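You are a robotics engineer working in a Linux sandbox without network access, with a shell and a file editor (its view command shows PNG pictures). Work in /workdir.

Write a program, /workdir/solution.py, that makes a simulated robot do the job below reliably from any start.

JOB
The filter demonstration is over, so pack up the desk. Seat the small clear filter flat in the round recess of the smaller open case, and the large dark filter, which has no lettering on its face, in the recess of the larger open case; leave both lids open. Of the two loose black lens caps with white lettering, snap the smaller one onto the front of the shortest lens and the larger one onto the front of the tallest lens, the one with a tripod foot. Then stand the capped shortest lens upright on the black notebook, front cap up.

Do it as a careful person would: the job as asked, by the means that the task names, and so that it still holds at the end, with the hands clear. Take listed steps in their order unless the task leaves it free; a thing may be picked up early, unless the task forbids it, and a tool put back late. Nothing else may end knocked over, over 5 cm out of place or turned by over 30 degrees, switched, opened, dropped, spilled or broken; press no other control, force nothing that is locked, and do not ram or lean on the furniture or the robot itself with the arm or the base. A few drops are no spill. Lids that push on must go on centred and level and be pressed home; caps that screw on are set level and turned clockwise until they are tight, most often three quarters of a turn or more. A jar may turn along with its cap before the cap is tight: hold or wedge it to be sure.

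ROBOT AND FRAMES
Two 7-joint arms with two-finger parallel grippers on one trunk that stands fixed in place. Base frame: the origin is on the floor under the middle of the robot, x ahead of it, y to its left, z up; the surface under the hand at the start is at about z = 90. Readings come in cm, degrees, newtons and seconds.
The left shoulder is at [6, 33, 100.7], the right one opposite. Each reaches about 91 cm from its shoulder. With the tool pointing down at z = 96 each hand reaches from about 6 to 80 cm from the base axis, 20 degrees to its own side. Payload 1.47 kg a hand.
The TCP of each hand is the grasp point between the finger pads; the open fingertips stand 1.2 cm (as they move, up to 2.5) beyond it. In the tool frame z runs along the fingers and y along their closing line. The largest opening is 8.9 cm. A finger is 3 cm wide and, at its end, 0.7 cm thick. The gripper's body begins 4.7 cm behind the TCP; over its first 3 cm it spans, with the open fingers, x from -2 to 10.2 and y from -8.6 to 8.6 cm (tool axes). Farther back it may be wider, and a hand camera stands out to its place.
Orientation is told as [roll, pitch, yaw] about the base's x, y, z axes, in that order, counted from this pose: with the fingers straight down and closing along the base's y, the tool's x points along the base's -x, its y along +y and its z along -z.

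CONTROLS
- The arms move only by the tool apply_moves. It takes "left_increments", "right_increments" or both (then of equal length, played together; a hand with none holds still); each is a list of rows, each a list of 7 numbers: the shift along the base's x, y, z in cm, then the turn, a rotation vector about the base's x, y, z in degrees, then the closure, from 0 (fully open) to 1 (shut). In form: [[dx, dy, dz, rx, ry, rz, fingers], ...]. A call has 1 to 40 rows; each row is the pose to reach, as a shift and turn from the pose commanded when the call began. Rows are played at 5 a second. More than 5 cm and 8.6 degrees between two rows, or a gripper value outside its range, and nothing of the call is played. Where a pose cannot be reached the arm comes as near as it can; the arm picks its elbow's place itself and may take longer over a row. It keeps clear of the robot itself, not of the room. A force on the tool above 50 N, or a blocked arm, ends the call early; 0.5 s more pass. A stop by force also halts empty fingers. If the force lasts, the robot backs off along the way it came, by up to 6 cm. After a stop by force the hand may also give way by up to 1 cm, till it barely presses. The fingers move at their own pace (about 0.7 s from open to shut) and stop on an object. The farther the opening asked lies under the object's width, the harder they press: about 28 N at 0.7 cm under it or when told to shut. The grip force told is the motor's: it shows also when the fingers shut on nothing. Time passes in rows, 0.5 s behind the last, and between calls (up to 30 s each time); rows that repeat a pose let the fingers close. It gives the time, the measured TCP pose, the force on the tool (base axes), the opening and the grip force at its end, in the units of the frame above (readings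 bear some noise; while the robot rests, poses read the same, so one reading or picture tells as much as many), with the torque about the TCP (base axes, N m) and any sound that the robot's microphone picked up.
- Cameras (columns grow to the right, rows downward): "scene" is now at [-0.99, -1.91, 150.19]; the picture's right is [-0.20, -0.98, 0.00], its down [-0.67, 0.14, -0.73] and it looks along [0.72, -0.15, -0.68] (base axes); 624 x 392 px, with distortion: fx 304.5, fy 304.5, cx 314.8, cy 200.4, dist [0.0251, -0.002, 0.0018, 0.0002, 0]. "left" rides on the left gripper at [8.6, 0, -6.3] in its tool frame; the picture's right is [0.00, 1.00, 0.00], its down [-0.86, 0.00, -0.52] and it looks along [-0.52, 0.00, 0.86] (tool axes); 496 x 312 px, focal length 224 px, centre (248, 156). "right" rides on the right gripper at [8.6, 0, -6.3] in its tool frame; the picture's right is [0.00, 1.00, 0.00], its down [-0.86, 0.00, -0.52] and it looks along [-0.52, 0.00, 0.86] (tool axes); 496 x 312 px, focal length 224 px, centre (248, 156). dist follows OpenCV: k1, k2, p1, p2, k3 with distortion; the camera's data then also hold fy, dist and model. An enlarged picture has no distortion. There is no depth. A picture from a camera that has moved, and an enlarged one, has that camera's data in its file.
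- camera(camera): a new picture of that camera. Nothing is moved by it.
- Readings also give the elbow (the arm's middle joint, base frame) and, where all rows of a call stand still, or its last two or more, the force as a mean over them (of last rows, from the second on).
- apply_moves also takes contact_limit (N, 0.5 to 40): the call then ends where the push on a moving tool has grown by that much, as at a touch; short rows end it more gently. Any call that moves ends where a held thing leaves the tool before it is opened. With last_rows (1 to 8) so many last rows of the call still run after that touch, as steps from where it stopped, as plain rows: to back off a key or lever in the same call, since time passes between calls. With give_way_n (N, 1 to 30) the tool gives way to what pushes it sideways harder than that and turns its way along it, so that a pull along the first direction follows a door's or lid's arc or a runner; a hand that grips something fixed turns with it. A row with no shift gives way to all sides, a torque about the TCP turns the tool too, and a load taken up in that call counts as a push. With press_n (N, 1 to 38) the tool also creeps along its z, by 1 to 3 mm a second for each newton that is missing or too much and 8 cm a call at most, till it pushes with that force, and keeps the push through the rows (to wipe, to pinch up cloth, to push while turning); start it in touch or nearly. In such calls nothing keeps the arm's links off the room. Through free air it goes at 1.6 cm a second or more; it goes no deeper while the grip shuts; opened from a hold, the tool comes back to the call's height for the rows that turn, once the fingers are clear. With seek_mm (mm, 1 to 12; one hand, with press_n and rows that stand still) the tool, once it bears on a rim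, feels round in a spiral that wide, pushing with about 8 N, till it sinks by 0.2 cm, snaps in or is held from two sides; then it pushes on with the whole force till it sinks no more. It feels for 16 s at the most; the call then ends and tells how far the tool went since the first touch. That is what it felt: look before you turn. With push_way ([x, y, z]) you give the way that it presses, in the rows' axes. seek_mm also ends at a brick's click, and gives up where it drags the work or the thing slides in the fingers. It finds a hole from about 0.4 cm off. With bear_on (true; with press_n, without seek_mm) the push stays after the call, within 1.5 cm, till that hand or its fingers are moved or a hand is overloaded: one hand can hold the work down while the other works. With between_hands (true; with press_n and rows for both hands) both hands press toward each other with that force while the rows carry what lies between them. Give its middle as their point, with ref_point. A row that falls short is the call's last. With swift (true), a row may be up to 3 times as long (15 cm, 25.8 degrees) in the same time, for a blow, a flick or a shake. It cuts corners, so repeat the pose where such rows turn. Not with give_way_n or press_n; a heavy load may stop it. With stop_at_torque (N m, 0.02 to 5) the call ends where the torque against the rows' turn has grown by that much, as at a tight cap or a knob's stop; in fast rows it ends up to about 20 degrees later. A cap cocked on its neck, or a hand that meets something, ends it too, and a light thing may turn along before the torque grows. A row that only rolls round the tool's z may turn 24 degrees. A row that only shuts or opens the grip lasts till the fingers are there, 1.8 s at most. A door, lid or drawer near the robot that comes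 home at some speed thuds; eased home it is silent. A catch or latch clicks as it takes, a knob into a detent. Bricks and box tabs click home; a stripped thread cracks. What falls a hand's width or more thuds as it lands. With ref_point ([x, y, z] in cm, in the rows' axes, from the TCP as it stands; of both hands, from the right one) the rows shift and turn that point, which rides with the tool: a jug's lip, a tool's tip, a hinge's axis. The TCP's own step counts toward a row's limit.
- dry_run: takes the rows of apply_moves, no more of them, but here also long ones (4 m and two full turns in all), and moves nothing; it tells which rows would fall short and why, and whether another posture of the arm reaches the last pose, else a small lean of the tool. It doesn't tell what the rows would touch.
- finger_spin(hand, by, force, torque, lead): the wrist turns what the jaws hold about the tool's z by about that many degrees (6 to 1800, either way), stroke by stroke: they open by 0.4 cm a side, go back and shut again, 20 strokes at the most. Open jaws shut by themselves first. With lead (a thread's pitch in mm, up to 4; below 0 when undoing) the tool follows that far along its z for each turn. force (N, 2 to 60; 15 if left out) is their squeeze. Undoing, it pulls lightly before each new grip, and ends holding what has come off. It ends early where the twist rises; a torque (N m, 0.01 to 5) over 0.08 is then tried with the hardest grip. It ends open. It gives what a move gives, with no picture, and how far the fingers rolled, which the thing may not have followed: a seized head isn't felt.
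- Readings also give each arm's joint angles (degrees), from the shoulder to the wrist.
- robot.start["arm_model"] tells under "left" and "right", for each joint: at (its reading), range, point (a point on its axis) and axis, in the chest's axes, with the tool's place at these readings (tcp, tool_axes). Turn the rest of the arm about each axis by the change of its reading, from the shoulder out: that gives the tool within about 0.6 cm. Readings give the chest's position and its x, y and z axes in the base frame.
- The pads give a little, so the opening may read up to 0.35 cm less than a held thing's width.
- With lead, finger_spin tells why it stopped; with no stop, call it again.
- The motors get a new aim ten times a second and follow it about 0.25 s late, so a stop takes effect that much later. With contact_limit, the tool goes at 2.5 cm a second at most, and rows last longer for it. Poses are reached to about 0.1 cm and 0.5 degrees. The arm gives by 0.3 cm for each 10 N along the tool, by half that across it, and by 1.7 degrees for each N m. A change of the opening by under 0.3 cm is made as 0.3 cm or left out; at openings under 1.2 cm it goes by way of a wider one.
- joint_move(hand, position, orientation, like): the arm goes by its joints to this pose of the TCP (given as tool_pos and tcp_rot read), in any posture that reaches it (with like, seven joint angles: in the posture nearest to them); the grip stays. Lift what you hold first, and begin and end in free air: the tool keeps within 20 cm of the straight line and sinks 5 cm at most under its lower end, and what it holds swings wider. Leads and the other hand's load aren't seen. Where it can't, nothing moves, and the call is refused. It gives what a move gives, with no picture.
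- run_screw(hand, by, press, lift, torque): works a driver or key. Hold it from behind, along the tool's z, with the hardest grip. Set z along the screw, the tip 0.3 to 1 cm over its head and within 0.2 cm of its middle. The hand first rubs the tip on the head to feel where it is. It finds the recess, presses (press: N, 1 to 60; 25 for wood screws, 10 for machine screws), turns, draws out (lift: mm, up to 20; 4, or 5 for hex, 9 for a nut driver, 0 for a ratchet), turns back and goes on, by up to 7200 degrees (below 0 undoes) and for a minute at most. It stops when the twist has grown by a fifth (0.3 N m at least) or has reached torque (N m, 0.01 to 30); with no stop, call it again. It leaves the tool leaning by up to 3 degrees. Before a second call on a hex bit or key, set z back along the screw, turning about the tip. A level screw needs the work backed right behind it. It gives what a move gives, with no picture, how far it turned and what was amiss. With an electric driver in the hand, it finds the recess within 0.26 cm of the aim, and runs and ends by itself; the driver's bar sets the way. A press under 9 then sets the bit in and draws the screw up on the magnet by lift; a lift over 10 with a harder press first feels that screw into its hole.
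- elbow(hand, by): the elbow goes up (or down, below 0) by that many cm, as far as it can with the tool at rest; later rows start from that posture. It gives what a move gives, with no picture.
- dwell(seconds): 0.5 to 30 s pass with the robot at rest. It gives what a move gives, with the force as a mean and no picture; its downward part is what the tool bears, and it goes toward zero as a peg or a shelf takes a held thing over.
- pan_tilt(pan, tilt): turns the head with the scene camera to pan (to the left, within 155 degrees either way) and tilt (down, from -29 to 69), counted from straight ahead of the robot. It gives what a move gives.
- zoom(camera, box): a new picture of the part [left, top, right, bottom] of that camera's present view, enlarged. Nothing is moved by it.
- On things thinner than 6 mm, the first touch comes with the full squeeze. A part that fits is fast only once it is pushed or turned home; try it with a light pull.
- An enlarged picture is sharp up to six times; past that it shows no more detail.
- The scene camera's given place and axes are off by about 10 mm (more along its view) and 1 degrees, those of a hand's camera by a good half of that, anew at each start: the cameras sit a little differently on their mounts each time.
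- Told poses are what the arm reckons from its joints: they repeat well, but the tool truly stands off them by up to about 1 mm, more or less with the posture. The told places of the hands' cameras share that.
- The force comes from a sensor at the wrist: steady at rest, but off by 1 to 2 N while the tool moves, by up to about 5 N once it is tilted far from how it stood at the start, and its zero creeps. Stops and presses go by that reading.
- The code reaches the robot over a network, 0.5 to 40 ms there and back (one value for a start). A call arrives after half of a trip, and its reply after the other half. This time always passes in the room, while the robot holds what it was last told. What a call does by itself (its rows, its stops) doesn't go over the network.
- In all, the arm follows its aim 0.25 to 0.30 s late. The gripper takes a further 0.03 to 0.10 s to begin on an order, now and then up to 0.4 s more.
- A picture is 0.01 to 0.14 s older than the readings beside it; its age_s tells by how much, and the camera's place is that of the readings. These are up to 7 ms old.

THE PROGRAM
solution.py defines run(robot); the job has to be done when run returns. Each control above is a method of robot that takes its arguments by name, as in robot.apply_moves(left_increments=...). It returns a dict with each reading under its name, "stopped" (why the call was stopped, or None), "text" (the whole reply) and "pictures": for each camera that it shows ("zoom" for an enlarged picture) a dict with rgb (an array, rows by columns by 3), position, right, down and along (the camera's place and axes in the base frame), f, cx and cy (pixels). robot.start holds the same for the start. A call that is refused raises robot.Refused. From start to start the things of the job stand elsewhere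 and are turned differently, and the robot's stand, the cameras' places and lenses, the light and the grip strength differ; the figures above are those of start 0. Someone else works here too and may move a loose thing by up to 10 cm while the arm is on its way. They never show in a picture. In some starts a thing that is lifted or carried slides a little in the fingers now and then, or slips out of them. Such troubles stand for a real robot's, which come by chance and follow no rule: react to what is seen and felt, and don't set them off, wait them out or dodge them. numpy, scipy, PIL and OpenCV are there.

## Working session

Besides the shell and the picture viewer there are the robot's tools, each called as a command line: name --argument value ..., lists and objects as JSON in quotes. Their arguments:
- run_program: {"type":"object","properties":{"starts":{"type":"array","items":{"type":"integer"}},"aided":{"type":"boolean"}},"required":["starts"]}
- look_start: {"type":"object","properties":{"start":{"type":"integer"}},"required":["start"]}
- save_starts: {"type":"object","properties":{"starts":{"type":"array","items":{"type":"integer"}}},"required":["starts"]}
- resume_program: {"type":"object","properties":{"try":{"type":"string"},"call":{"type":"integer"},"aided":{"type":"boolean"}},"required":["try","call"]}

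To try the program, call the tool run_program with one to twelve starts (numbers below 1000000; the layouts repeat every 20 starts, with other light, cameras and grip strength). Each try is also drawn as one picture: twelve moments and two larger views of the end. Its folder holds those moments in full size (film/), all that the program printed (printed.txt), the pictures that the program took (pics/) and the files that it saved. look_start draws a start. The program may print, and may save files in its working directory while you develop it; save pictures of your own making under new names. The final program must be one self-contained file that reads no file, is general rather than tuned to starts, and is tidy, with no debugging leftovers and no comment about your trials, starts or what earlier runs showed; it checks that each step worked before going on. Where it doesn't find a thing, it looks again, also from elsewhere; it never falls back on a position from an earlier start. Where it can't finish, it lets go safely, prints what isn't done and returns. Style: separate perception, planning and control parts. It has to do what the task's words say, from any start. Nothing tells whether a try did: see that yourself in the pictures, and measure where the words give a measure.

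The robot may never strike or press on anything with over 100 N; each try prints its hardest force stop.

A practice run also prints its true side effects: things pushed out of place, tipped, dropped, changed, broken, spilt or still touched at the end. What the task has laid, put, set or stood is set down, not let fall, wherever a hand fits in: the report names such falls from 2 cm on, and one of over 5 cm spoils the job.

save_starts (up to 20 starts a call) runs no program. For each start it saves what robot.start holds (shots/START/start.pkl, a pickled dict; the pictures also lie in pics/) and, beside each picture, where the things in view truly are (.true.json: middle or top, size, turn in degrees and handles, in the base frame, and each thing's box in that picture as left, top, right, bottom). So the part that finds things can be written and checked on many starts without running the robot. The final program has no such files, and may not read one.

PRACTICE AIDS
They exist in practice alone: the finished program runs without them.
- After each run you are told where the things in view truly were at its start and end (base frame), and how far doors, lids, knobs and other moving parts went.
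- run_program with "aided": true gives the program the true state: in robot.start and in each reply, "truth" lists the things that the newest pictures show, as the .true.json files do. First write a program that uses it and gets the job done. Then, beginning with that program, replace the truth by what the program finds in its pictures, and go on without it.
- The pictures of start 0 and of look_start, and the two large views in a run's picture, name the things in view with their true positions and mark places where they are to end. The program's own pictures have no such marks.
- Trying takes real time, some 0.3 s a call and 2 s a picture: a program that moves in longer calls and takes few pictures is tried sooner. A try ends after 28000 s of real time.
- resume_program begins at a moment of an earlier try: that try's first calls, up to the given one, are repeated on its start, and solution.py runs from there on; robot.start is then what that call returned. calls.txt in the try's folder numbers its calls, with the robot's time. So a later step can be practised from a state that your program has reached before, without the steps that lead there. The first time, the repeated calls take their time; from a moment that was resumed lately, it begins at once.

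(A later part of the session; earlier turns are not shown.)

```bash
cd /workdir && ls && wc -l src/*.py && cat src/d_control.py
```

```text
dev
pics
runs
shots
solution.py
src
start0
view
   108 src/a_head.py
   213 src/b1_views.py
   546 src/b2_things.py
   473 src/c_plan.py
   186 src/d_control.py
   510 src/e_hand.py
   265 src/f_job.py
  2301 total
# ======================================================================================
# Control
# ======================================================================================

class Trouble(Exception):
    """A step went wrong; the job looks again and repeats it."""


class Moved(Trouble):
    """A thing is no longer where it was measured."""


class Missed(Trouble):
    """The fingers did not close on the thing they were after."""


class Link:
    """The robot's calls, with the newest readings and the sounds heard since they were last asked for."""

    def __init__(self, robot):
        self.robot, self.reading, self.sounds = robot, dict(robot.start), []

    def call(self, name, **arguments):
        try:
            reply = getattr(self.robot, name)(**arguments)
        except self.robot.Refused as refusal:
            raise Trouble(f"{name} was refused: {refusal}") from None
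        self.reading.update(reply)
        if reply.get("heard"):
            self.sounds.append(str(reply["heard"]))
        return reply

    def heard(self):
        sounds, self.sounds = " ".join(self.sounds), []
        return sounds


class Arm:
    """Moves one arm.  Keeps the commanded pose (aim), since rows count from it."""
    ROWS_A_CALL = 20

    def __init__(self, link, side):
        self.link, self.side = link, side
        start = link.reading
        self.kinematics = Kinematics(start["arm_model"][side], start["chest position"], start["chest axes"])
        self.aim, self.opening, self.loaded = self.pose, FULL_GAP, False
        self.dither = np.random.default_rng(0)

    def read(self, name):
        return np.array(self.link.reading[f"{self.side}_{name}"], float)

    @property
    def joints(self):
        return self.read("joint angles")

    @property
    def gap(self):
        return float(self.read("finger_gap"))

    @property
    def gripping(self):
        return self.gap > self.opening + 0.2

    @property
    def pose(self):
        axes = Rotation.from_euler("xyz", self.read("tcp_rot"), degrees=True).as_matrix() @ TOOL_DOWN
        return self.kinematics.pose_of(self.read("tool_pos"), axes, self.joints)

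    def play(self, poses, **options):
        """Runs through poses; tells why it stopped, or None.

        Empty fingertips that lift off what they pressed on may be told to have lost it; then the move goes on."""
        closure = float(np.clip(1 - self.opening / FULL_GAP, 0, 1))
        for first in range(0, len(poses), self.ROWS_A_CALL):
            part, back = poses[first:first + self.ROWS_A_CALL], self.aim.axes.T
            rows = [[*map(float, p.at - self.aim.at),
                     *map(float, Rotation.from_matrix(p.axes @ back).as_rotvec(degrees=True)), closure] for p in part]
            reply = self.link.call("apply_moves", **{f"{self.side}_increments": rows}, **options)
            self.aim, pose = part[-1], self.pose
            if reply["stopped"] or norm(pose.at - self.aim.at) > 0.2:
                self.aim = pose if norm(pose.up - self.aim.up) > 0.015 or abs(pose.yaw - self.aim.yaw) > 1 \
                    else replace(self.aim, at=pose.at)
            if complaints := [key for key in reply if "leant on" in key]:
                raise Trouble(complaints[0])
            if reply["stopped"] and "left the tool" in reply["stopped"] and not self.loaded:
                reached = int(np.argmin([norm(p.at - pose.at) for p in part]))
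                note("lifted off", reached)
                return self.play(poses[first + reached:], **options)
            if reply["stopped"]:
                return reply["stopped"]
        return None

    def move(self, *waypoints, step=4.0, rest=0):
        """Goes through free air, and rests for so many rows at each waypoint."""
        poses = [pose for start, goal in zip((self.aim,) + waypoints, waypoints)
                 for pose in between(start, [goal], step) + [goal] * rest]
        stopped = self.play(poses)
        if not stopped and norm(self.pose.at - poses[-1].at) > 0.2:
            stopped = self.play(between(self.aim, poses[-1:], min(step, 1.0)))
        if stopped or norm(self.pose.at - poses[-1].at) > 0.5:
            raise Trouble(f"the {self.side} arm did not arrive: {stopped or 'out of reach'}")

    def swing(self, pose, joints):
        """Goes by the joints to a pose in a given posture; tells whether it got there."""
        angles = Rotation.from_matrix(pose.axes @ TOOL_DOWN).as_euler("xyz", degrees=True)
        try:
            self.link.call("joint_move", hand=self.side, position=[*map(float, pose.at)],
                           orientation=[*map(float, angles)], like=[*map(float, joints)])
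        except Trouble:
            return False
        self.aim = self.pose
        arrived = norm(self.aim.at - pose.at) < 0.5
        if arrived:
            self.aim = replace(pose, yaw=self.aim.yaw + wrapped(pose.yaw - self.aim.yaw))
        return arrived

    def set_fingers(self, opening):
        self.opening = min(opening, FULL_GAP)
        self.play([self.aim] * 2)
        self.loaded = self.gripping

    def weigh(self):
        """How hard the tool is drawn down at rest, but for the sensor's zero."""
        self.play([self.aim] * 4)
        return -float(self.read("force")[2])

    def touch(self, goal, force=2.0, step=0.1):
        """Creeps to a pose; tells whether it met something on the way."""
        return bool(self.play(between(self.aim, [goal], step), contact_limit=force))

    def press(self, force, along=np.zeros(3)):
        """Pushes down for a moment, and perhaps moves sideways meanwhile; tells why it stopped, or None."""
        poses = between(self.aim, [self.aim.shifted(along)], 0.35)
        stopped = self.play(poses + poses[-1:] * 4, press_n=force, push_way=[0.0, 0.0, -1.0])
        self.aim = replace(self.aim, at=self.pose.at)
        return stopped

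    def settle(self, goal, sideways=0.03, height=0.04):
        """Brings the measured TCP close to the goal.  The joints move in small steps, so the aim is varied."""
        for attempt in range(25):
            error, slack = goal.at - self.pose.at, 1 + attempt / 8
            if norm(error[:2]) <= sideways * slack and abs(error[2]) <= height * slack:
                note("settled", attempt, error.round(2), level=1)
                return
            up = unit(goal.up + flat(self.dither.uniform(-0.005, 0.005, 3)))
            self.play([Pose(goal.at + np.clip(error / 2, -0.05, 0.05), goal.yaw, up)])


class Camera:
    """Takes enlarged pictures; these have no distortion."""

    def __init__(self, link, name):
        first = link.robot.start["pictures"][name]
        self.link, self.name, self.mount = link, name, Mount(first)
        self.whole = View(first, self.mount)

    def zoom(self, points=None):
        """A picture of the part of the view that holds these points, or of all of it."""
        low, high = np.zeros(2), np.array(self.whole.size, float)
        if points is not None:
            pixels = self.whole.project(points)
            middle, half = (pixels.max(0) + pixels.min(0)) / 2, np.ptp(pixels, axis=0) / 2 + 4
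            half = np.minimum(np.clip((half / high).max(), 0.06, 0.5) * high, high / 2)
            middle = np.clip(middle, half, high - half)
            low, high = middle - half, middle + half
        box = [*map(int, np.round(np.r_[low, high]))]
        return View(self.link.call("zoom", camera=self.name, box=box)["pictures"]["zoom"], self.mount)


class HandCamera(Camera):
    def __init__(self, link, arm):
        super().__init__(link, arm.side)
        self.arm, pose = arm, arm.pose
        self.offset, self.turn = (self.whole.told_at - pose.at) @ pose.axes, pose.axes.T @ self.whole.told_axes

    def from_pose(self, pose):
        """The whole view's geometry with the tool at a pose."""
        self.whole.told_at, self.whole.told_axes = pose.at + pose.axes @ self.offset, pose.axes @ self.turn
        return self.whole

    def zoom(self, points=None):
        pose = self.arm.pose
        self.from_pose(pose)
        view = super().zoom(points)
        view.cover(finger_hulls(pose, self.arm.gap))
        return view
```

```bash
cd /workdir && cat src/e_hand.py
```

```text
# ======================================================================================
# Control: what a hand can do
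# ======================================================================================

class Hand:
    """One arm with its camera, and the skills that the job is made of.

    The arms' readings differ a little: the offset is how much higher than its known height this hand felt the desk."""

    def __init__(self, link, side, desk):
        self.link, self.side, self.desk, self.arm = link, side, desk, Arm(link, side)
        self.camera = HandCamera(link, self.arm)
        self.planner = Planner(self.arm.kinematics, desk, self.camera.from_pose)
        self.held, self.grip, self.offset, self.calibrated, self.parked = None, None, 0.0, False, False
        self.tries_to_put_down, self.misfits, self.targets = 0, 0, []

    # ---- travelling ----

    @property
    def load(self):
        return self.grip.balls(self.held.shape) if self.held else ()

    @property
    def high(self):
        return self.arm.aim.at[2] > self.desk.height + 31.5

    def travel(self, goal):
        """Goes to a pose if there is a clear way; tells whether there was."""
        arm = self.arm
        waypoints = self.planner.route(arm.joints, arm.aim, goal, arm.gap, self.load)
        note("go", self.side, [(*w.at.round(1), round(w.yaw)) for w in waypoints or ()], level=2)
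        if waypoints:
            arm.move(*waypoints, rest=1)
        return bool(waypoints)

    def swing(self, pose):
        """Goes from one high pose to another and ends with the elbow up; a wide swing is made in two."""
        arm, self.parked = self.arm, False
        here, there = (unit(flat(at - arm.kinematics.shoulder)) for at in (arm.aim.at, pose.at))
        if here @ there < 0.2:
            self.swing(self.planner.high_pose(arm.kinematics.shoulder + 42 * unit(here + there)))
        posture = arm.kinematics.elbow_up(pose)
        if not (posture is not None and arm.swing(pose, posture) or self.travel(pose)):
            raise Trouble(f"the {self.side} hand finds no clear way")

    def visit(self, poses, tries=6):
        """Goes to the first of some poses to which there is a clear way."""
        for goal in islice(poses, tries):
            if self.high and not self.held and (self.parked or goal.at[2] < self.arm.aim.at[2] - 3):
                self.swing(replace(self.planner.high_pose(goal.at, 33.0), yaw=goal.yaw))
            if self.travel(goal):
                return
        raise Trouble(f"the {self.side} hand finds no clear way")

    def go(self, pose):
        self.visit([pose])

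    def draw_back(self, height=HOVER):
        self.arm.move(self.arm.aim.raised(0.8), step=0.4)
        self.arm.move(self.arm.aim.raised(height - 0.8), step=2.0)

    def rise(self):
        if not self.high:
            here = self.arm.aim
            self.visit(replace(self.planner.high_pose(here.at + shift, 33.0), yaw=here.yaw)
                       for shift in np.vstack([np.zeros(3), 15 * heading_ring(5)]))

    def direction(self, outward):
        """A far place at an angle from straight ahead, counted towards this arm's side."""
        shoulder = self.arm.kinematics.shoulder
        return shoulder + 60 * heading(outward * np.sign(shoulder[1]))

    def park(self):
        if not self.parked:
            self.rise()
            self.swing(self.planner.high_pose(self.direction(85), 36.0, farthest=30.0))
            self.parked = True

    # ---- looking ----

    def picture(self, points=None):
        view = self.camera.zoom(points)
        if self.held:
            view.cover(self.held.shape.hulls(*self.grip.thing_at(self.arm.pose), 0.4))
        return view

    def look_around(self):
        self.desk.take_in(self.picture(), 0.8 if self.calibrated else 1.5)

    def overview(self, at, farthest=45.0):
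        self.rise()
        self.arm.set_fingers(FULL_GAP)
        self.swing(self.planner.high_pose(at, lean=25.0, farthest=farthest))
        self.look_around()

    def look_from(self, thing, yaw, **options):
        self.visit(self.planner.viewpoints(thing, yaw, self.arm.gap, self.load, **options))

    def close_up(self, thing):
        view = self.picture(np.vstack(thing.shape.circles(thing.at, thing.up, 1.2 + thing.doubt)))
        for other in self.desk.present(thing):
            if other.kind in ("lens", "book"):
                view.cover(other.hulls(0.3))
        return view

    def find_again(self, thing):
        """Looks for a thing that is not where it was, from here and from higher up."""
        note("lost", thing)
        thing.doubt = max(thing.doubt, 1.5)
        for turn in (None, 0, 120, -120):
            if turn is not None:
                self.look_from(thing, self.arm.kinematics.plain_yaw(thing.at) + turn, heights=(25, 17, 11), margin=4.0)
            self.look_around()
            if thing in self.desk.seen:
                return
        thing.lost = True
        raise Trouble(f"the {thing.name} is not in sight")

    def measure(self, thing):
        """Fixes a round thing's pose from close up."""
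        spin = self.arm.aim.yaw - self.arm.kinematics.plain_yaw(thing.at)
        views = self.views_all_round(thing, (60, -60) if spin > 0 else (-60, 60), ((9, 12, 17, 25, 6),))
        if not self.desk.fix_pose(thing, views):
            thing.doubt, self.misfits = 1.5, self.misfits + (not thing.fallen)
            raise Trouble(f"the {thing.name} could not be measured")
        self.misfits = 0

    def confirm(self, thing):
        """A last look before the hand comes down on a thing."""
        if not self.desk.fix_place(thing, self.close_up(thing)):
            self.find_again(thing)
            raise Moved(f"the {thing.name} has been moved")

    def views_all_round(self, thing, spins, heights):
        """Close pictures of a thing from several sides; it is looked for anew if it moves meanwhile."""
        for _ in range(3):
            views, plain = [], self.arm.kinematics.plain_yaw(thing.at)
            for spin, choices in product(spins, heights):
                self.look_from(thing, plain + spin, heights=choices)
                views.append(self.close_up(thing))
                if not self.desk.recognise(thing, views[-1], settle=self.calibrated):
                    break
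            else:
                return views
            self.find_again(thing)
        raise Trouble(f"the {thing.name} does not stay in sight")

    def calibrate(self, target, level):
        """Finds how the camera sits on its mount, from a sharp target and, if that is tilted, a level thing."""
        self.calibrated, self.misfits, self.targets = False, 0, self.targets + [target]
        views = self.views_all_round(target, (-120, 0, 120), ((15, 19, 25), (7, 10, 13)))
        done = self.desk.fix_mount(target, views, self.camera.mount)
        if done and tilt_of(target.up) > 1.0:
            views = self.views_all_round(level, (60, -60), ((10, 14, 18),))
            done = self.desk.fix_mount_height(level, views, self.camera.mount)
        if not done:
            raise Trouble(f"the {self.side} camera could not be calibrated")
        self.calibrated = True

    # ---- feeling ----

    def feel(self, pose, above, below, sideways=0.1):
        """How far above a pose the tool meets something, or None."""
        self.arm.move(pose.raised(above), step=2.0)
        self.arm.settle(pose.raised(above), sideways, 0.1)
        if self.arm.touch(pose.raised(-below)):
            return float((self.arm.pose.at - pose.at) @ UP / pose.up[2])
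        return None

    def feel_desk(self, near):
        """Finds the desk's height with the fingertips, on two bare spots that agree."""
        grip, tried, heights = Grip.planned(TOUCH_GAP, 0.0), [], []
        for _ in range(4):
            for station in islice(self.planner.bare_stations(grip, TOUCH_GAP, near, 2.8, shun=tried), 1):
                tried.append(Obstacle(station.pose.at, 0.0, 8.0))
                self.go(station.pose.raised(HOVER + 2))
                self.arm.set_fingers(TOUCH_GAP)
                met = self.feel(station.pose, HOVER, 3.0)
                self.draw_back(HOVER + 1)
                self.arm.set_fingers(FULL_GAP)
                heights += [] if met is None else [self.desk.height + met]
                note("desk felt", station.pose.at.round(), met)
            for low, high in zip(sorted(heights), sorted(heights)[1:]):
                if high - low < 0.25:
                    return (low + high) / 2
        raise Trouble("the fingers did not find the desk")

    def touch_down(self, at, up, gap):
        """How far above a place the fingertips meet something when they are so far apart, or None."""
        at = at + self.offset * UP
        pose = Grip.planned(gap, 0.0, self.grip.lean).tool_pose(at, up, self.arm.aim.yaw)
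        self.arm.move(pose.raised(1.5), step=0.5)
        self.arm.set_fingers(gap)
        met = self.feel(pose, 1.3, 0.4)
        note("touch down", met, float(((fingertips(self.arm.pose, self.arm.gap) - at) @ up).min()), self.arm.gap - gap, level=1)
        return None if met is None else float(((fingertips(self.arm.pose, self.arm.gap) - at) @ up).min())

    def feel_height(self, at, up, gap):
        met = self.touch_down(at, up, gap)
        self.arm.move(self.arm.aim.raised(1.5), step=0.5)
        return met

    def feel_riding(self, disc, case):
        """By how much a filter that was just let go stands higher over its case's walls than it should."""
        walls, ring = (self.feel_height(case.at, case.up, disc.width + wider) for wider in (RELEASE, -0.9))
        note("probe", disc.name, walls, ring, ring - walls - disc.shape.height + CASE_WALL)
        if walls is None or ring is None:
            return np.inf
        disc.at, disc.up = case.at + min(ring - disc.shape.height, walls - CASE_WALL) * case.up, case.up
        return ring - disc.shape.height - min(walls - CASE_WALL, 0.2)

    # ---- taking ----

    def straddle(self, thing, pose, grip):
        """Brings the open fingers down beside a thing; tells by how much it lies higher than thought."""
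        clear = thing.shape.height + CAP_HEIGHT + 0.2 - grip.tips
        self.arm.set_fingers(open_gap(thing))
        self.go(pose.raised(max(HOVER, clear + 1)))
        if thing.kind != "lens" and self.desk.lies_flat(thing):
            to_desk = grip.tips + tip_reach(thing.width) - tip_reach(self.arm.gap)
            met = self.feel(pose.raised(-to_desk), clear + to_desk, 0.4)
            note("desk touch", met, level=1)
            if met is not None and abs(met) < 0.4:
                self.offset = met
                return met
        else:
            met = self.feel(pose.raised(self.offset), clear, 0.0)
            if met is None or met < 0.12:
                return self.offset + (met or 0.0)
        raise Trouble(f"the fingers did not get down beside the {thing.name}")

    def check_grip(self):
        note("true in hand", self.held, self.arm.pose, self.grip, level=1)
        if abs(self.arm.gap - self.held.width) > 0.45:
            raise Trouble(f"the {self.held.name} has slipped")

    def close_on(self, thing, grip):
        arm = self.arm
        arm.set_fingers(thing.width - 0.9)
        note("gripped", thing.name, self.side, arm.gap, arm.read("gripper_force"))
        if not -0.45 < arm.gap - thing.width < 0.2:
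            arm.set_fingers(open_gap(thing))
            raise Missed(f"the fingers missed the {thing.name}")
        self.held, thing.held, thing.lost, thing.host = thing, True, False, None
        self.grip, self.tries_to_put_down = grip.taken(arm.pose, thing.at, thing.up), 0

    def lift(self):
        self.draw_back()
        if self.held:
            self.check_grip()

    def pick(self, thing, station):
        self.arm.set_fingers(FULL_GAP)
        self.look_from(thing, station.pose.yaw)
        self.confirm(thing)
        pose = station.grip.tool_pose(thing.at, thing.up, station.pose.yaw)
        met = self.straddle(thing, pose, station.grip)
        thing.at = thing.at + met * UP
        self.arm.move(pose.raised(met), step=1.0)
        self.arm.settle(pose.raised(met), 0.1, 0.03)
        self.close_on(thing, station.grip)
        self.lift()

    def holds_fast(self, unloaded):
        """Tries the cap in the fingers with a light pull; a lens that comes along is set down again."""
        seat = self.arm.aim
        self.link.heard()
        self.arm.move(seat.raised(0.5), step=0.1)
        weight = self.arm.weigh() - unloaded
        note("light pull", weight, self.link.sounds)
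        if weight < 1.6:
            return False
        self.arm.move(seat, step=0.1)
        return "pop" not in self.link.heard()

    def reach_down(self, thing, base, grip, yaw, above):
        """Takes a thing off a base; the fingers stop where they meet that.  A cap that is fast on a lens stays."""
        thing.at = thing.at + self.offset * UP
        pose, unloaded = grip.tool_pose(thing.at, thing.up, yaw), self.arm.weigh()
        if self.feel(pose, above, 0.0) is None:
            self.arm.settle(pose, 0.1, 0.03)
        self.close_on(thing, grip)
        if base.kind == "lens" and self.holds_fast(unloaded):
            self.let_go(base)
            thing.fell_from = None
        self.lift()

    def take_back(self, thing):
        """Takes hold again of a thing that was just let go on its host."""
        self.arm.set_fingers(thing.width + RELEASE + 0.2)
        self.reach_down(thing, thing.host, planned_grip(thing, self.grip.lean), self.arm.aim.yaw, 1.3)

    def find_on(self, thing, base):
        """Where a fallen thing lies on a dark base, or None.  On a lens or the notebook only lettering shows."""
        desk, seat = self.desk, seat_of(base)[0]
        disc, lift = (desk["small cap"], thing.shape.height - CAP_SKIRT) if thing.kind == "lens" else (thing, 0.0)
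        seat = seat + sum(other.shape.height for other in desk.things if other.host is base) * UP
        guess, views = replace(disc, at=seat + lift * UP, up=UP), []
        within, plain = base.shape.radius + 2.5 * (base.kind == "case"), self.arm.kinematics.plain_yaw(seat)
        self.arm.set_fingers(FULL_GAP)
        for spin in (-60, 60):
            self.look_from(guess, plain + spin, heights=(9, 14, 20, 26), margin=within - 2)
            views.append(self.picture(np.vstack(disc.shape.circles(guess.at, UP, within))))
        at = darkened_place(views, guess, within, desk.present(thing)) if base.kind == "case" \
            else lettered_place(views, guess, within)
        note("on top", thing, base.name, at)
        return at - lift * UP if at is not None and obstacles_of(base)[0].plan_distance(at) < 1 else None

    def take_off(self, thing, base):
        """Takes a fallen thing off a dark base; tells whether it was there."""
        at = self.find_on(thing, base)
        without = [thing, base] + [other for other in self.desk.things if other.host is base]
        stations = (self.planner.station(planned_grip(thing, lean), at, UP, FULL_GAP, without, self.arm.aim.yaw)
                    for lean in (0, -8, 8, -14, 14) if at is not None)
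        if not (station := next(filter(None, stations), None)):
            return False
        self.go(station.pose.raised(HOVER))
        thing.at, thing.up = at, UP
        try:
            self.reach_down(thing, base, station.grip, station.pose.yaw, 2.5)
        except Missed:
            note("missed on top", thing, base.name)
            self.desk.lose(thing, thing.fell_from)
            self.draw_back()
            return False
        return True

    def reach_across(self, grip, at, roll):
        """Brings a grip to a place between the arms, with the hand level."""
        *way, goal = self.planner.level_way(grip, at, roll)
        self.rise()
        self.go(way[0])
        self.arm.move(*way[1:], goal.raised(1.5))
        self.arm.move(goal, step=0.5)
        self.arm.settle(goal, 0.06, 0.06)

    def turn_upright(self):
        """Backs a level hand away from the other one and points it down again."""
        aim = self.arm.aim
        if tilt_of(aim.up) > 45:
            at = aim.at + (14 - abs(aim.at[1])) * unit(flat(aim.up))
            self.arm.move(*(Pose(at, aim.yaw, unit(up)) for up in (aim.up, aim.up + UP, UP)))

    def take_over(self, giver, meeting):
        """Takes a cap from the other hand by its other side, with the fingers across that hand's."""
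        cap = giver.held
        giver.reach_across(giver.grip, meeting, 0.0)
        at, up = giver.grip.thing_at(giver.arm.pose)
        at, grip = at + cap.shape.height * up, Grip.planned(cap.width, 0.2)
        self.arm.set_fingers(FULL_GAP)
        self.reach_across(grip, at, 90.0)
        self.arm.set_fingers(cap.width - 0.9)
        if not self.arm.gripping:
            self.arm.set_fingers(FULL_GAP)
            raise Trouble(f"the {self.side} hand missed the {cap.name}")
        giver.let_go()
        cap.turn_over()
        cap.at, cap.up = at, -up
        self.close_on(cap, grip)
        self.lift()

    # ---- putting ----

    def carry_to(self, host):
        """Takes the held thing to just above its host; gives the tool pose that would seat it."""
        for _ in range(3):
            station = self.planner.put_station(self.held, self.grip, host, self.arm.aim.yaw)
            if not station:
                raise Trouble(f"there is no room to put the {self.held.name} on the {host.name}")
            measured_at = host.at
            try:
                if host.kind != "book":
                    self.look_from(host, station.pose.yaw, heights=(5.5, 8, 11, 17))
                    self.confirm(host)
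            except Moved:
                self.measure(host)
                continue
            pose = station.pose.shifted(host.at - measured_at).raised(self.offset)
            self.go(pose.raised(HOVER))
            if host.kind == "book" and not self.desk.still_there(host, self.picture()):
                host.lost = True
                raise Trouble(f"the {host.name} has been moved")
            self.check_grip()
            return pose
        raise Trouble(f"the {host.name} does not stay in place")

    def lower_onto(self, host, pose):
        """Lowers the held thing till it is just above its seat."""
        met = self.feel(pose, 1.6, -0.65)
        if met is None:
            met = self.feel(pose, 0.65, 0.4) if host.kind == "book" else self.find_seat(pose, PLAY[host.kind])
        if met is None or met > 0.6:
            raise Trouble(f"the {self.held.name} does not meet the {host.name} where it should")

    def find_seat(self, pose, play):
        """Touches down on rings of spots till some lie deeper than others, and goes to the middle of those."""
        touches = []
        for spots in (np.vstack([np.zeros(3), 1.15 * heading_ring(4)]), 2.4 * heading_ring(8), 4 * heading_ring(12)):
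            for spot in play * spots @ about(UP, pose.yaw).T:
                met = self.feel(pose.shifted(spot), 0.6, 0.4, sideways=0.06)
                if met is None:
                    return None
                touches.append(flat(self.arm.pose.at - pose.raised(met).at) + met * UP)
                self.arm.move(pose.shifted(spot).raised(0.6), step=0.3)
            heights = np.array(touches)[:, 2]
            if np.ptp(heights) > 0.06:
                break
        deepest = np.array(touches)[heights < heights.min() + 0.035].mean(0)
        note("touches", self.held.name, np.round(touches, 2).tolist(), "->", deepest.round(2))
        seat = pose.shifted(flat(deepest))
        self.arm.settle(seat.raised(0.6), 0.05, 0.1)
        self.arm.move(seat.raised(deepest[2] + 0.12), step=0.2)
        self.arm.settle(seat.raised(deepest[2] + 0.12), 0.025, 0.05)
        return deepest[2]

    def snap(self, cap, lens):
        """Presses on a cap that lies on a lens, harder and harder; tells whether it was heard to snap and felt to sink.

        The arm bends aside under load, so it is steered back over the lens, and the other way as it eases off."""
        cap.at, cap.up = flat(cap.at) + seat_of(lens)[0][2] * UP, UP
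        met = self.touch_down(cap.top, UP, TOUCH_GAP)
        if met is None:
            raise Trouble(f"the {cap.name} is not on the {lens.name}")
        arm, axis, steered, sounds = self.arm, self.arm.pose.at, np.zeros(3), ""
        self.link.heard()
        for force in range(5, 33, 3):
            back = flat(axis - arm.pose.at)
            stopped = arm.press(force, back)
            steered, sounds = steered + back, sounds + self.link.heard()
            note("press", force, (arm.pose.at - axis).round(2), arm.read("force"), sounds, stopped, level=1)
            if stopped or "snap" in sounds:
                break
        if not stopped:
            arm.press(force + 3)
        sunk = axis[2] - arm.pose.at[2]
        cap.at = cap.at + (met - sunk) * UP
        for lighter in np.linspace(force, 1, 4)[1:]:
            arm.press(float(lighter), -steered / 3)
        arm.move(arm.aim.raised(1.5), step=0.5)
        sounds += self.link.heard()
        note("pressed", cap, force, sounds, stopped, sunk, lens)
        return sounds.rfind("snap") > sounds.rfind("pop") and sunk > 0.03

    def let_go(self, host=None):
        """Opens the fingers a little."""
        thing, arm = self.held, self.arm
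        thing.at, thing.up = self.grip.thing_at(arm.pose)
        self.held, thing.held, thing.doubt, thing.host = None, False, 0.3, host
        arm.set_fingers(thing.width + RELEASE)

    def put_down(self, near):
        """Sets the held thing on a bare spot of the desk, clear of where it came from."""
        thing = self.held
        origin = Obstacle(thing.at, 0.0, thing.shape.radius + 2.5)
        stations = self.planner.bare_stations(self.grip, open_gap(thing), near, thing.shape.radius + 1.5,
                                              self.arm.aim.yaw, 0.02 if thing.kind == "lens" else 0.003, [origin])
        for station in islice(stations, 0, 40, 8):
            self.go(station.pose.raised(HOVER))
            met = self.feel(station.pose, HOVER, 1.0)
            if met is not None and met < 1.2 + 1.5 * (thing.kind == "lens"):
                self.let_go()
                thing.at, thing.up, thing.doubt = flat(thing.at) + self.desk.height * UP, UP, 0.8
                note("put down", thing, thing.at.round(1), met)
                self.draw_back()
                return
            self.arm.move(station.pose.raised(HOVER))
        raise Trouble(f"there is no place to set the {thing.name} down")

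    def put_straight_down(self):
        """As a last resort, sets the held thing on whatever is below it."""
        thing = self.held
        self.arm.touch(self.arm.aim.at_height(self.desk.height), step=0.3)
        self.let_go()
        self.desk.lose(thing, thing.at)
        note("put straight down", thing)
        self.draw_back()

    def slide(self, case, station, shift):
        """Draws a case along the desk with the fingertips in its recess."""
        self.arm.set_fingers(FULL_GAP)
        self.look_from(case, station.pose.yaw)
        self.confirm(case)
        pose = station.grip.tool_pose(case.at, UP, station.pose.yaw)
        self.arm.set_fingers(TOUCH_GAP)
        self.go(pose.raised(HOVER))
        if self.feel(pose, 1.5, 1.0) is None:
            raise Trouble(f"the fingers missed the {case.name}")
        case.at, case.slid, case.doubt = case.at + shift, case.slid + shift, 1.0
        stopped = self.arm.press(4) or self.arm.press(4, shift)
        self.draw_back()
        if stopped:
            raise Trouble(f"the {case.name} would not slide: {stopped}")

    def come_free(self):
        """After trouble: lifts off, and sets down what is still in the fingers."""
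        thing = self.held
        if thing and not self.arm.gripping:
            self.desk.lose(thing, self.grip.thing_at(self.arm.pose)[0])
            self.held = None
            note("fell", thing, thing.at.round(1), self.arm.pose.at.round(1))
        self.turn_upright()
        below = [o.top for o in self.planner.tall() if o.plan_distance(self.arm.aim.at) < 2]
        lift = max(below, default=self.desk.height + 1.0) + HOVER + 1.5 - self.arm.aim.at[2]
        if lift > 0.8:
            self.draw_back(min(lift, HOVER + 1))
        self.tries_to_put_down += 1
        if self.held and self.tries_to_put_down > 2:
            self.put_straight_down()
        elif self.held:
            self.put_down(thing.at)
```

```bash
cd /workdir && cat src/f_job.py
```

```text
# ======================================================================================
# The job
# ======================================================================================

class Job:
    ATTEMPTS = 12
    LOOKOUTS = ((-35, 45), (5, 45), (45, 45), (70, 30), (-10, 30), (-60, 33))
    LEANS, STEEP_LEANS = (0, 8, 14), (22, 30, 38)

    def __init__(self, robot):
        self.link, self.desk = Link(robot), (desk := Desk())
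        self.filters = [(desk["clear filter"], desk["small case"]), (desk["dark filter"], desk["large case"])]
        self.caps = [(desk["small cap"], desk["short lens"]), (desk["large cap"], desk["tall lens"])]
        self.head = Camera(self.link, "scene")
        self.hands = [Hand(self.link, side, self.desk) for side in ("left", "right")]
        self.failures, self.bad_seats, self.ways_tried, self.troubled, self.reasons = 0, 0, [], False, {}

    # ---- finding and measuring ----

    def use(self, hand):
        """Only one hand works at a time; the other waits at its side."""
        for other in self.hands:
            if other is not hand:
                other.park()
        return hand

    def hands_for(self, thing):
        return sorted(self.hands, key=lambda h: h.planner.distance(thing.at) + 5 * h.parked + 12 * (not h.calibrated))

    def look_with_head(self):
        self.use(None)
        view = self.head.zoom()
        for hand in self.hands:
            arm = hand.arm
            column = [(*(arm.kinematics.shoulder - drop * UP), 8.5) for drop in (0, 8, 16, 24)]
            view.cover(ball_hulls(np.vstack([arm.kinematics.link_balls(arm.joints),
                                             hand_balls(arm.pose, arm.gap)[::3], column])))
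        self.desk.take_in(view, 3.5)

    def survey(self, *wanted):
        """Looks where missing things last were, then with the head, then with each hand from several places."""
        def missing():
            return [thing.name for thing in wanted if not thing.found]

        for thing in wanted:
            if thing.lost:
                self.use(self.hands_for(thing)[0]).overview(thing.at)
        if missing():
            self.look_with_head()
        for hand, (outward, farthest) in product(self.hands, self.LOOKOUTS):
            if missing():
                self.use(hand).overview(hand.direction(outward + (0, 14, -14)[self.failures % 3]), farthest)
        if missing():
            raise Trouble("not found: " + ", ".join(missing()))

    def ready(self, hand):
        """Puts a hand to work once the lenses in its way are known.

        Its camera is calibrated the first time, and again when its pictures keep disagreeing with one another."""
        def effort(thing):
            return abs(hand.planner.distance(thing.at) - 42) + 12 * hand.targets.count(thing)

        self.survey(self.desk["tall lens"], self.desk["short lens"])
        self.use(hand)
        low = [t for t in self.desk.standing() if t.shape.height < 1 and t.found and not self.desk.filled(t)]
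        if low and (not hand.calibrated or hand.misfits > 1):
            target = min(low, key=lambda t: effort(t) + {"large case": 0, "small case": 8}.get(t.name, 25))
            level = min(low, key=lambda t: effort(t) + 30 * (t.kind != "cap"))
            hand.overview(target.at)
            if not self.desk.felt:
                self.desk.set_height(hand.feel_desk(target.at))
            hand.calibrate(target, level)
        if not hand.calibrated:
            raise Trouble("there is nothing to calibrate a camera on")
        return hand

    def measure(self, thing):
        self.survey(thing)
        first, second = self.hands_for(thing)
        hand = self.ready(second if self.failures % 3 == 2 and second.planner.distance(thing.at) < 68 else first)
        hand.overview(thing.at)
        if thing.kind != "book":
            thing.lost = thing.fallen and thing not in self.desk.seen
            hand.measure(thing)
        note("yaw", thing, thing.yaw, level=1)

    # ---- making ready ----

    def get_bearings(self):
        desk = self.desk
        things = [thing for thing in desk.things if thing.name not in ("spare lens", "clear filter")]
        self.survey(*things)
        for hand in self.hands:
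            if any(hand is min(self.hands, key=lambda h: h.planner.distance(thing.at)) for thing in things):
                self.ready(hand)
        self.measure(desk["tall lens"])
        self.find_foot(desk["tall lens"])

    def find_foot(self, lens):
        """From above, a lens hides its tripod foot; it is looked at from all round till that has shown plainly."""
        hand = self.ready(self.hands_for(lens)[0])
        outward = bearing(lens.at - hand.arm.kinematics.shoulder)
        for turn in (180, 0, 130, -130, 50, -50):
            if lens.foot_votes.max() < 1.5 * FOOT_KNOWN:
                hand.overview(lens.at + 13 * heading(outward + turn))

    def take(self, thing, stations, leans=LEANS):
        """Picks a thing up with the hand that has the best station, upright if it can; None if there is none.

        A way that has been tried three times in this step makes room for another."""
        for patience, size in product((3, np.inf), leans):
            options = [(station.merit - 0.3 * hand.parked - (not hand.calibrated), hand, station)
                       for hand, lean in product(self.hands, {-size, size})
                       if self.ways_tried.count((hand, lean)) < patience and (station := stations(hand.planner, lean))]
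            if options:
                _, hand, station = max(options, key=lambda option: option[0])
                self.ways_tried.append((hand, station.grip.lean))
                note("plan", thing.name, hand.side, station, level=1)
                self.ready(hand).pick(thing, station)
                return hand
        return None

    def take_anyhow(self, thing):
        hand = self.take(thing, lambda planner, lean: planner.pick_station(thing, lean), self.LEANS + self.STEEP_LEANS)
        if not hand:
            raise Trouble(f"neither hand can take the {thing.name}")
        return hand

    def turn_over(self, cap):
        """Passes a cap from one hand to the other, which lays it down the other way up."""
        meeting = np.array([42.0, 0.0, self.desk.height + 36])
        self.look_with_head()
        giver, near = self.take_anyhow(cap), (meeting + cap.at) / 2
        taker = next(hand for hand in self.hands if hand is not giver)
        taker.take_over(giver, meeting)
        giver.turn_upright()
        taker.turn_upright()
        self.use(taker).put_down(near)

    def lay_flat(self, thing):
        """Measures a thing; one that lies face down or loose on something else is first laid on the bare desk."""
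        for base in landing_places(self.desk, thing) if thing.fallen else ():
            hand = self.use(self.hands_for(base)[0])
            if hand.take_off(thing, base):
                if thing.host:
                    return
                hand.put_down(thing.at)
                break
        self.measure(thing)
        if thing.face_down:
            self.turn_over(thing)
            self.measure(thing)
        elif not self.desk.lies_flat(thing):
            self.take_anyhow(thing).put_down(thing.at)
            self.measure(thing)
        thing.fell_from = None

    def free_cases(self):
        """Slides empty cases a little where they lie on one another or leave the hand no room.

        The upper one goes first, since the lower one would carry it along."""
        pairs, planners = [pair for pair in self.filters if not pair[0].host], [hand.planner for hand in self.hands]
        for slides_made in range(5):
            for _, case in pairs:
                expected, case.doubt = case.at, max(case.doubt, 1.0)
                self.measure(case)
                if slides_made:
                    case.slid = case.slid + flat(case.at - expected)
            slides = [(gain + 10 * case.at[2], case, shift) for disc, case in pairs
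                      for gain, shift in helpful_slides(self.desk, planners, case, disc)[:6]]
            for _, case, shift in sorted(slides, key=lambda slide: -slide[0]):
                options = [(hand, station) for hand in self.hands
                           if (station := hand.planner.slide_station(case, shift))]
                if options:
                    hand, station = max(options, key=lambda option: option[1].merit - abs(option[1].grip.lean) / 15)
                    note("slide", case, shift.round(1), case.slid.round(1), hand.side, station)
                    self.ready(hand).slide(case, station, shift)
                    break
            else:
                return

    # ---- the steps ----

    def fetch(self, thing, host):
        """Brings a thing down onto its host; gives the hand that holds it there."""
        if self.failures and host.kind == "case":
            self.free_cases()
        self.measure(host)
        self.lay_flat(thing)
        hand = self.take(thing, lambda planner, lean: planner.transfer(thing, host, lean))
        if not hand:
            way = flat(host.at - thing.at)
            self.take_anyhow(thing).put_down(thing.at + min(15, norm(way)) * unit(way))
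            raise Trouble(f"neither hand could take the {thing.name} straight to the {host.name}")
        hand.lower_onto(host, hand.carry_to(host))
        return hand

    def put(self, thing, host):
        """Sets a thing on its host and finishes it there; where that fails, it counts as fallen."""
        if thing.fallen:
            self.lay_flat(thing)
        if thing.host is host:
            return
        hand = self.fetch(thing, host)
        hand.let_go(host)
        try:
            {"case": self.check_seat, "lens": self.snap_on, "book": self.check_stand}[host.kind](hand, thing, host)
        except Trouble:
            if not thing.held:
                self.desk.lose(thing, thing.at)
            raise
        hand.draw_back()

    def check_seat(self, hand, disc, case):
        if hand.feel_riding(disc, case) > 0.065 + 0.02 * self.bad_seats:
            self.bad_seats += 1
            hand.take_back(disc)
            raise Trouble(f"the {disc.name} did not lie flat in its recess")

    def snap_on(self, hand, cap, lens):
        if not hand.snap(cap, lens):
            hand.take_back(cap)
        if hand.held:
            raise Trouble(f"the {cap.name} did not snap on")

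    def check_stand(self, hand, lens, book):
        hand.draw_back()
        met = hand.feel_height(flat(lens.at) + (book.top[2] + lens.shape.height + CAP_HEIGHT) * UP, UP, TOUCH_GAP)
        note("lens top", met)
        if met is None or not -0.25 < met < 0.5:
            raise Trouble(f"the {lens.name} does not stand capped on the {book.name}")

    def attempt(self, step, *things):
        """Repeats a step till it works; after any trouble the hands are freed and things are looked at anew."""
        self.failures, self.bad_seats, self.ways_tried = 0, 0, []
        while self.failures < self.ATTEMPTS:
            try:
                for hand in self.hands if self.troubled else ():
                    hand.come_free()
                self.troubled = False
                step(*things)
                return
            except Trouble as trouble:
                note("TROUBLE", trouble, level=1)
                self.reasons[things[0] if things else None] = trouble
                self.failures, self.troubled = self.failures + 1, True

    def do(self):
        desk, last = self.desk, (self.desk["short lens"], self.desk["notebook"])
        self.attempt(self.get_bearings)
        for name in ("large cap", "small cap", "dark filter"):
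            self.attempt(self.lay_flat, desk[name])
        self.attempt(self.free_cases)
        for pair in self.filters + self.caps:
            self.attempt(self.put, *pair)
        if desk["small cap"].host:
            self.attempt(self.put, *last)
        self.attempt(self.use, None)
        for thing, host in self.filters + self.caps + [last]:
            if thing.host is not host:
                print(f"Not done: putting the {thing.name} on the {host.name}; {self.reasons.get(thing, 'not begun')}.")


def run(robot):
    Job(robot).do()
```

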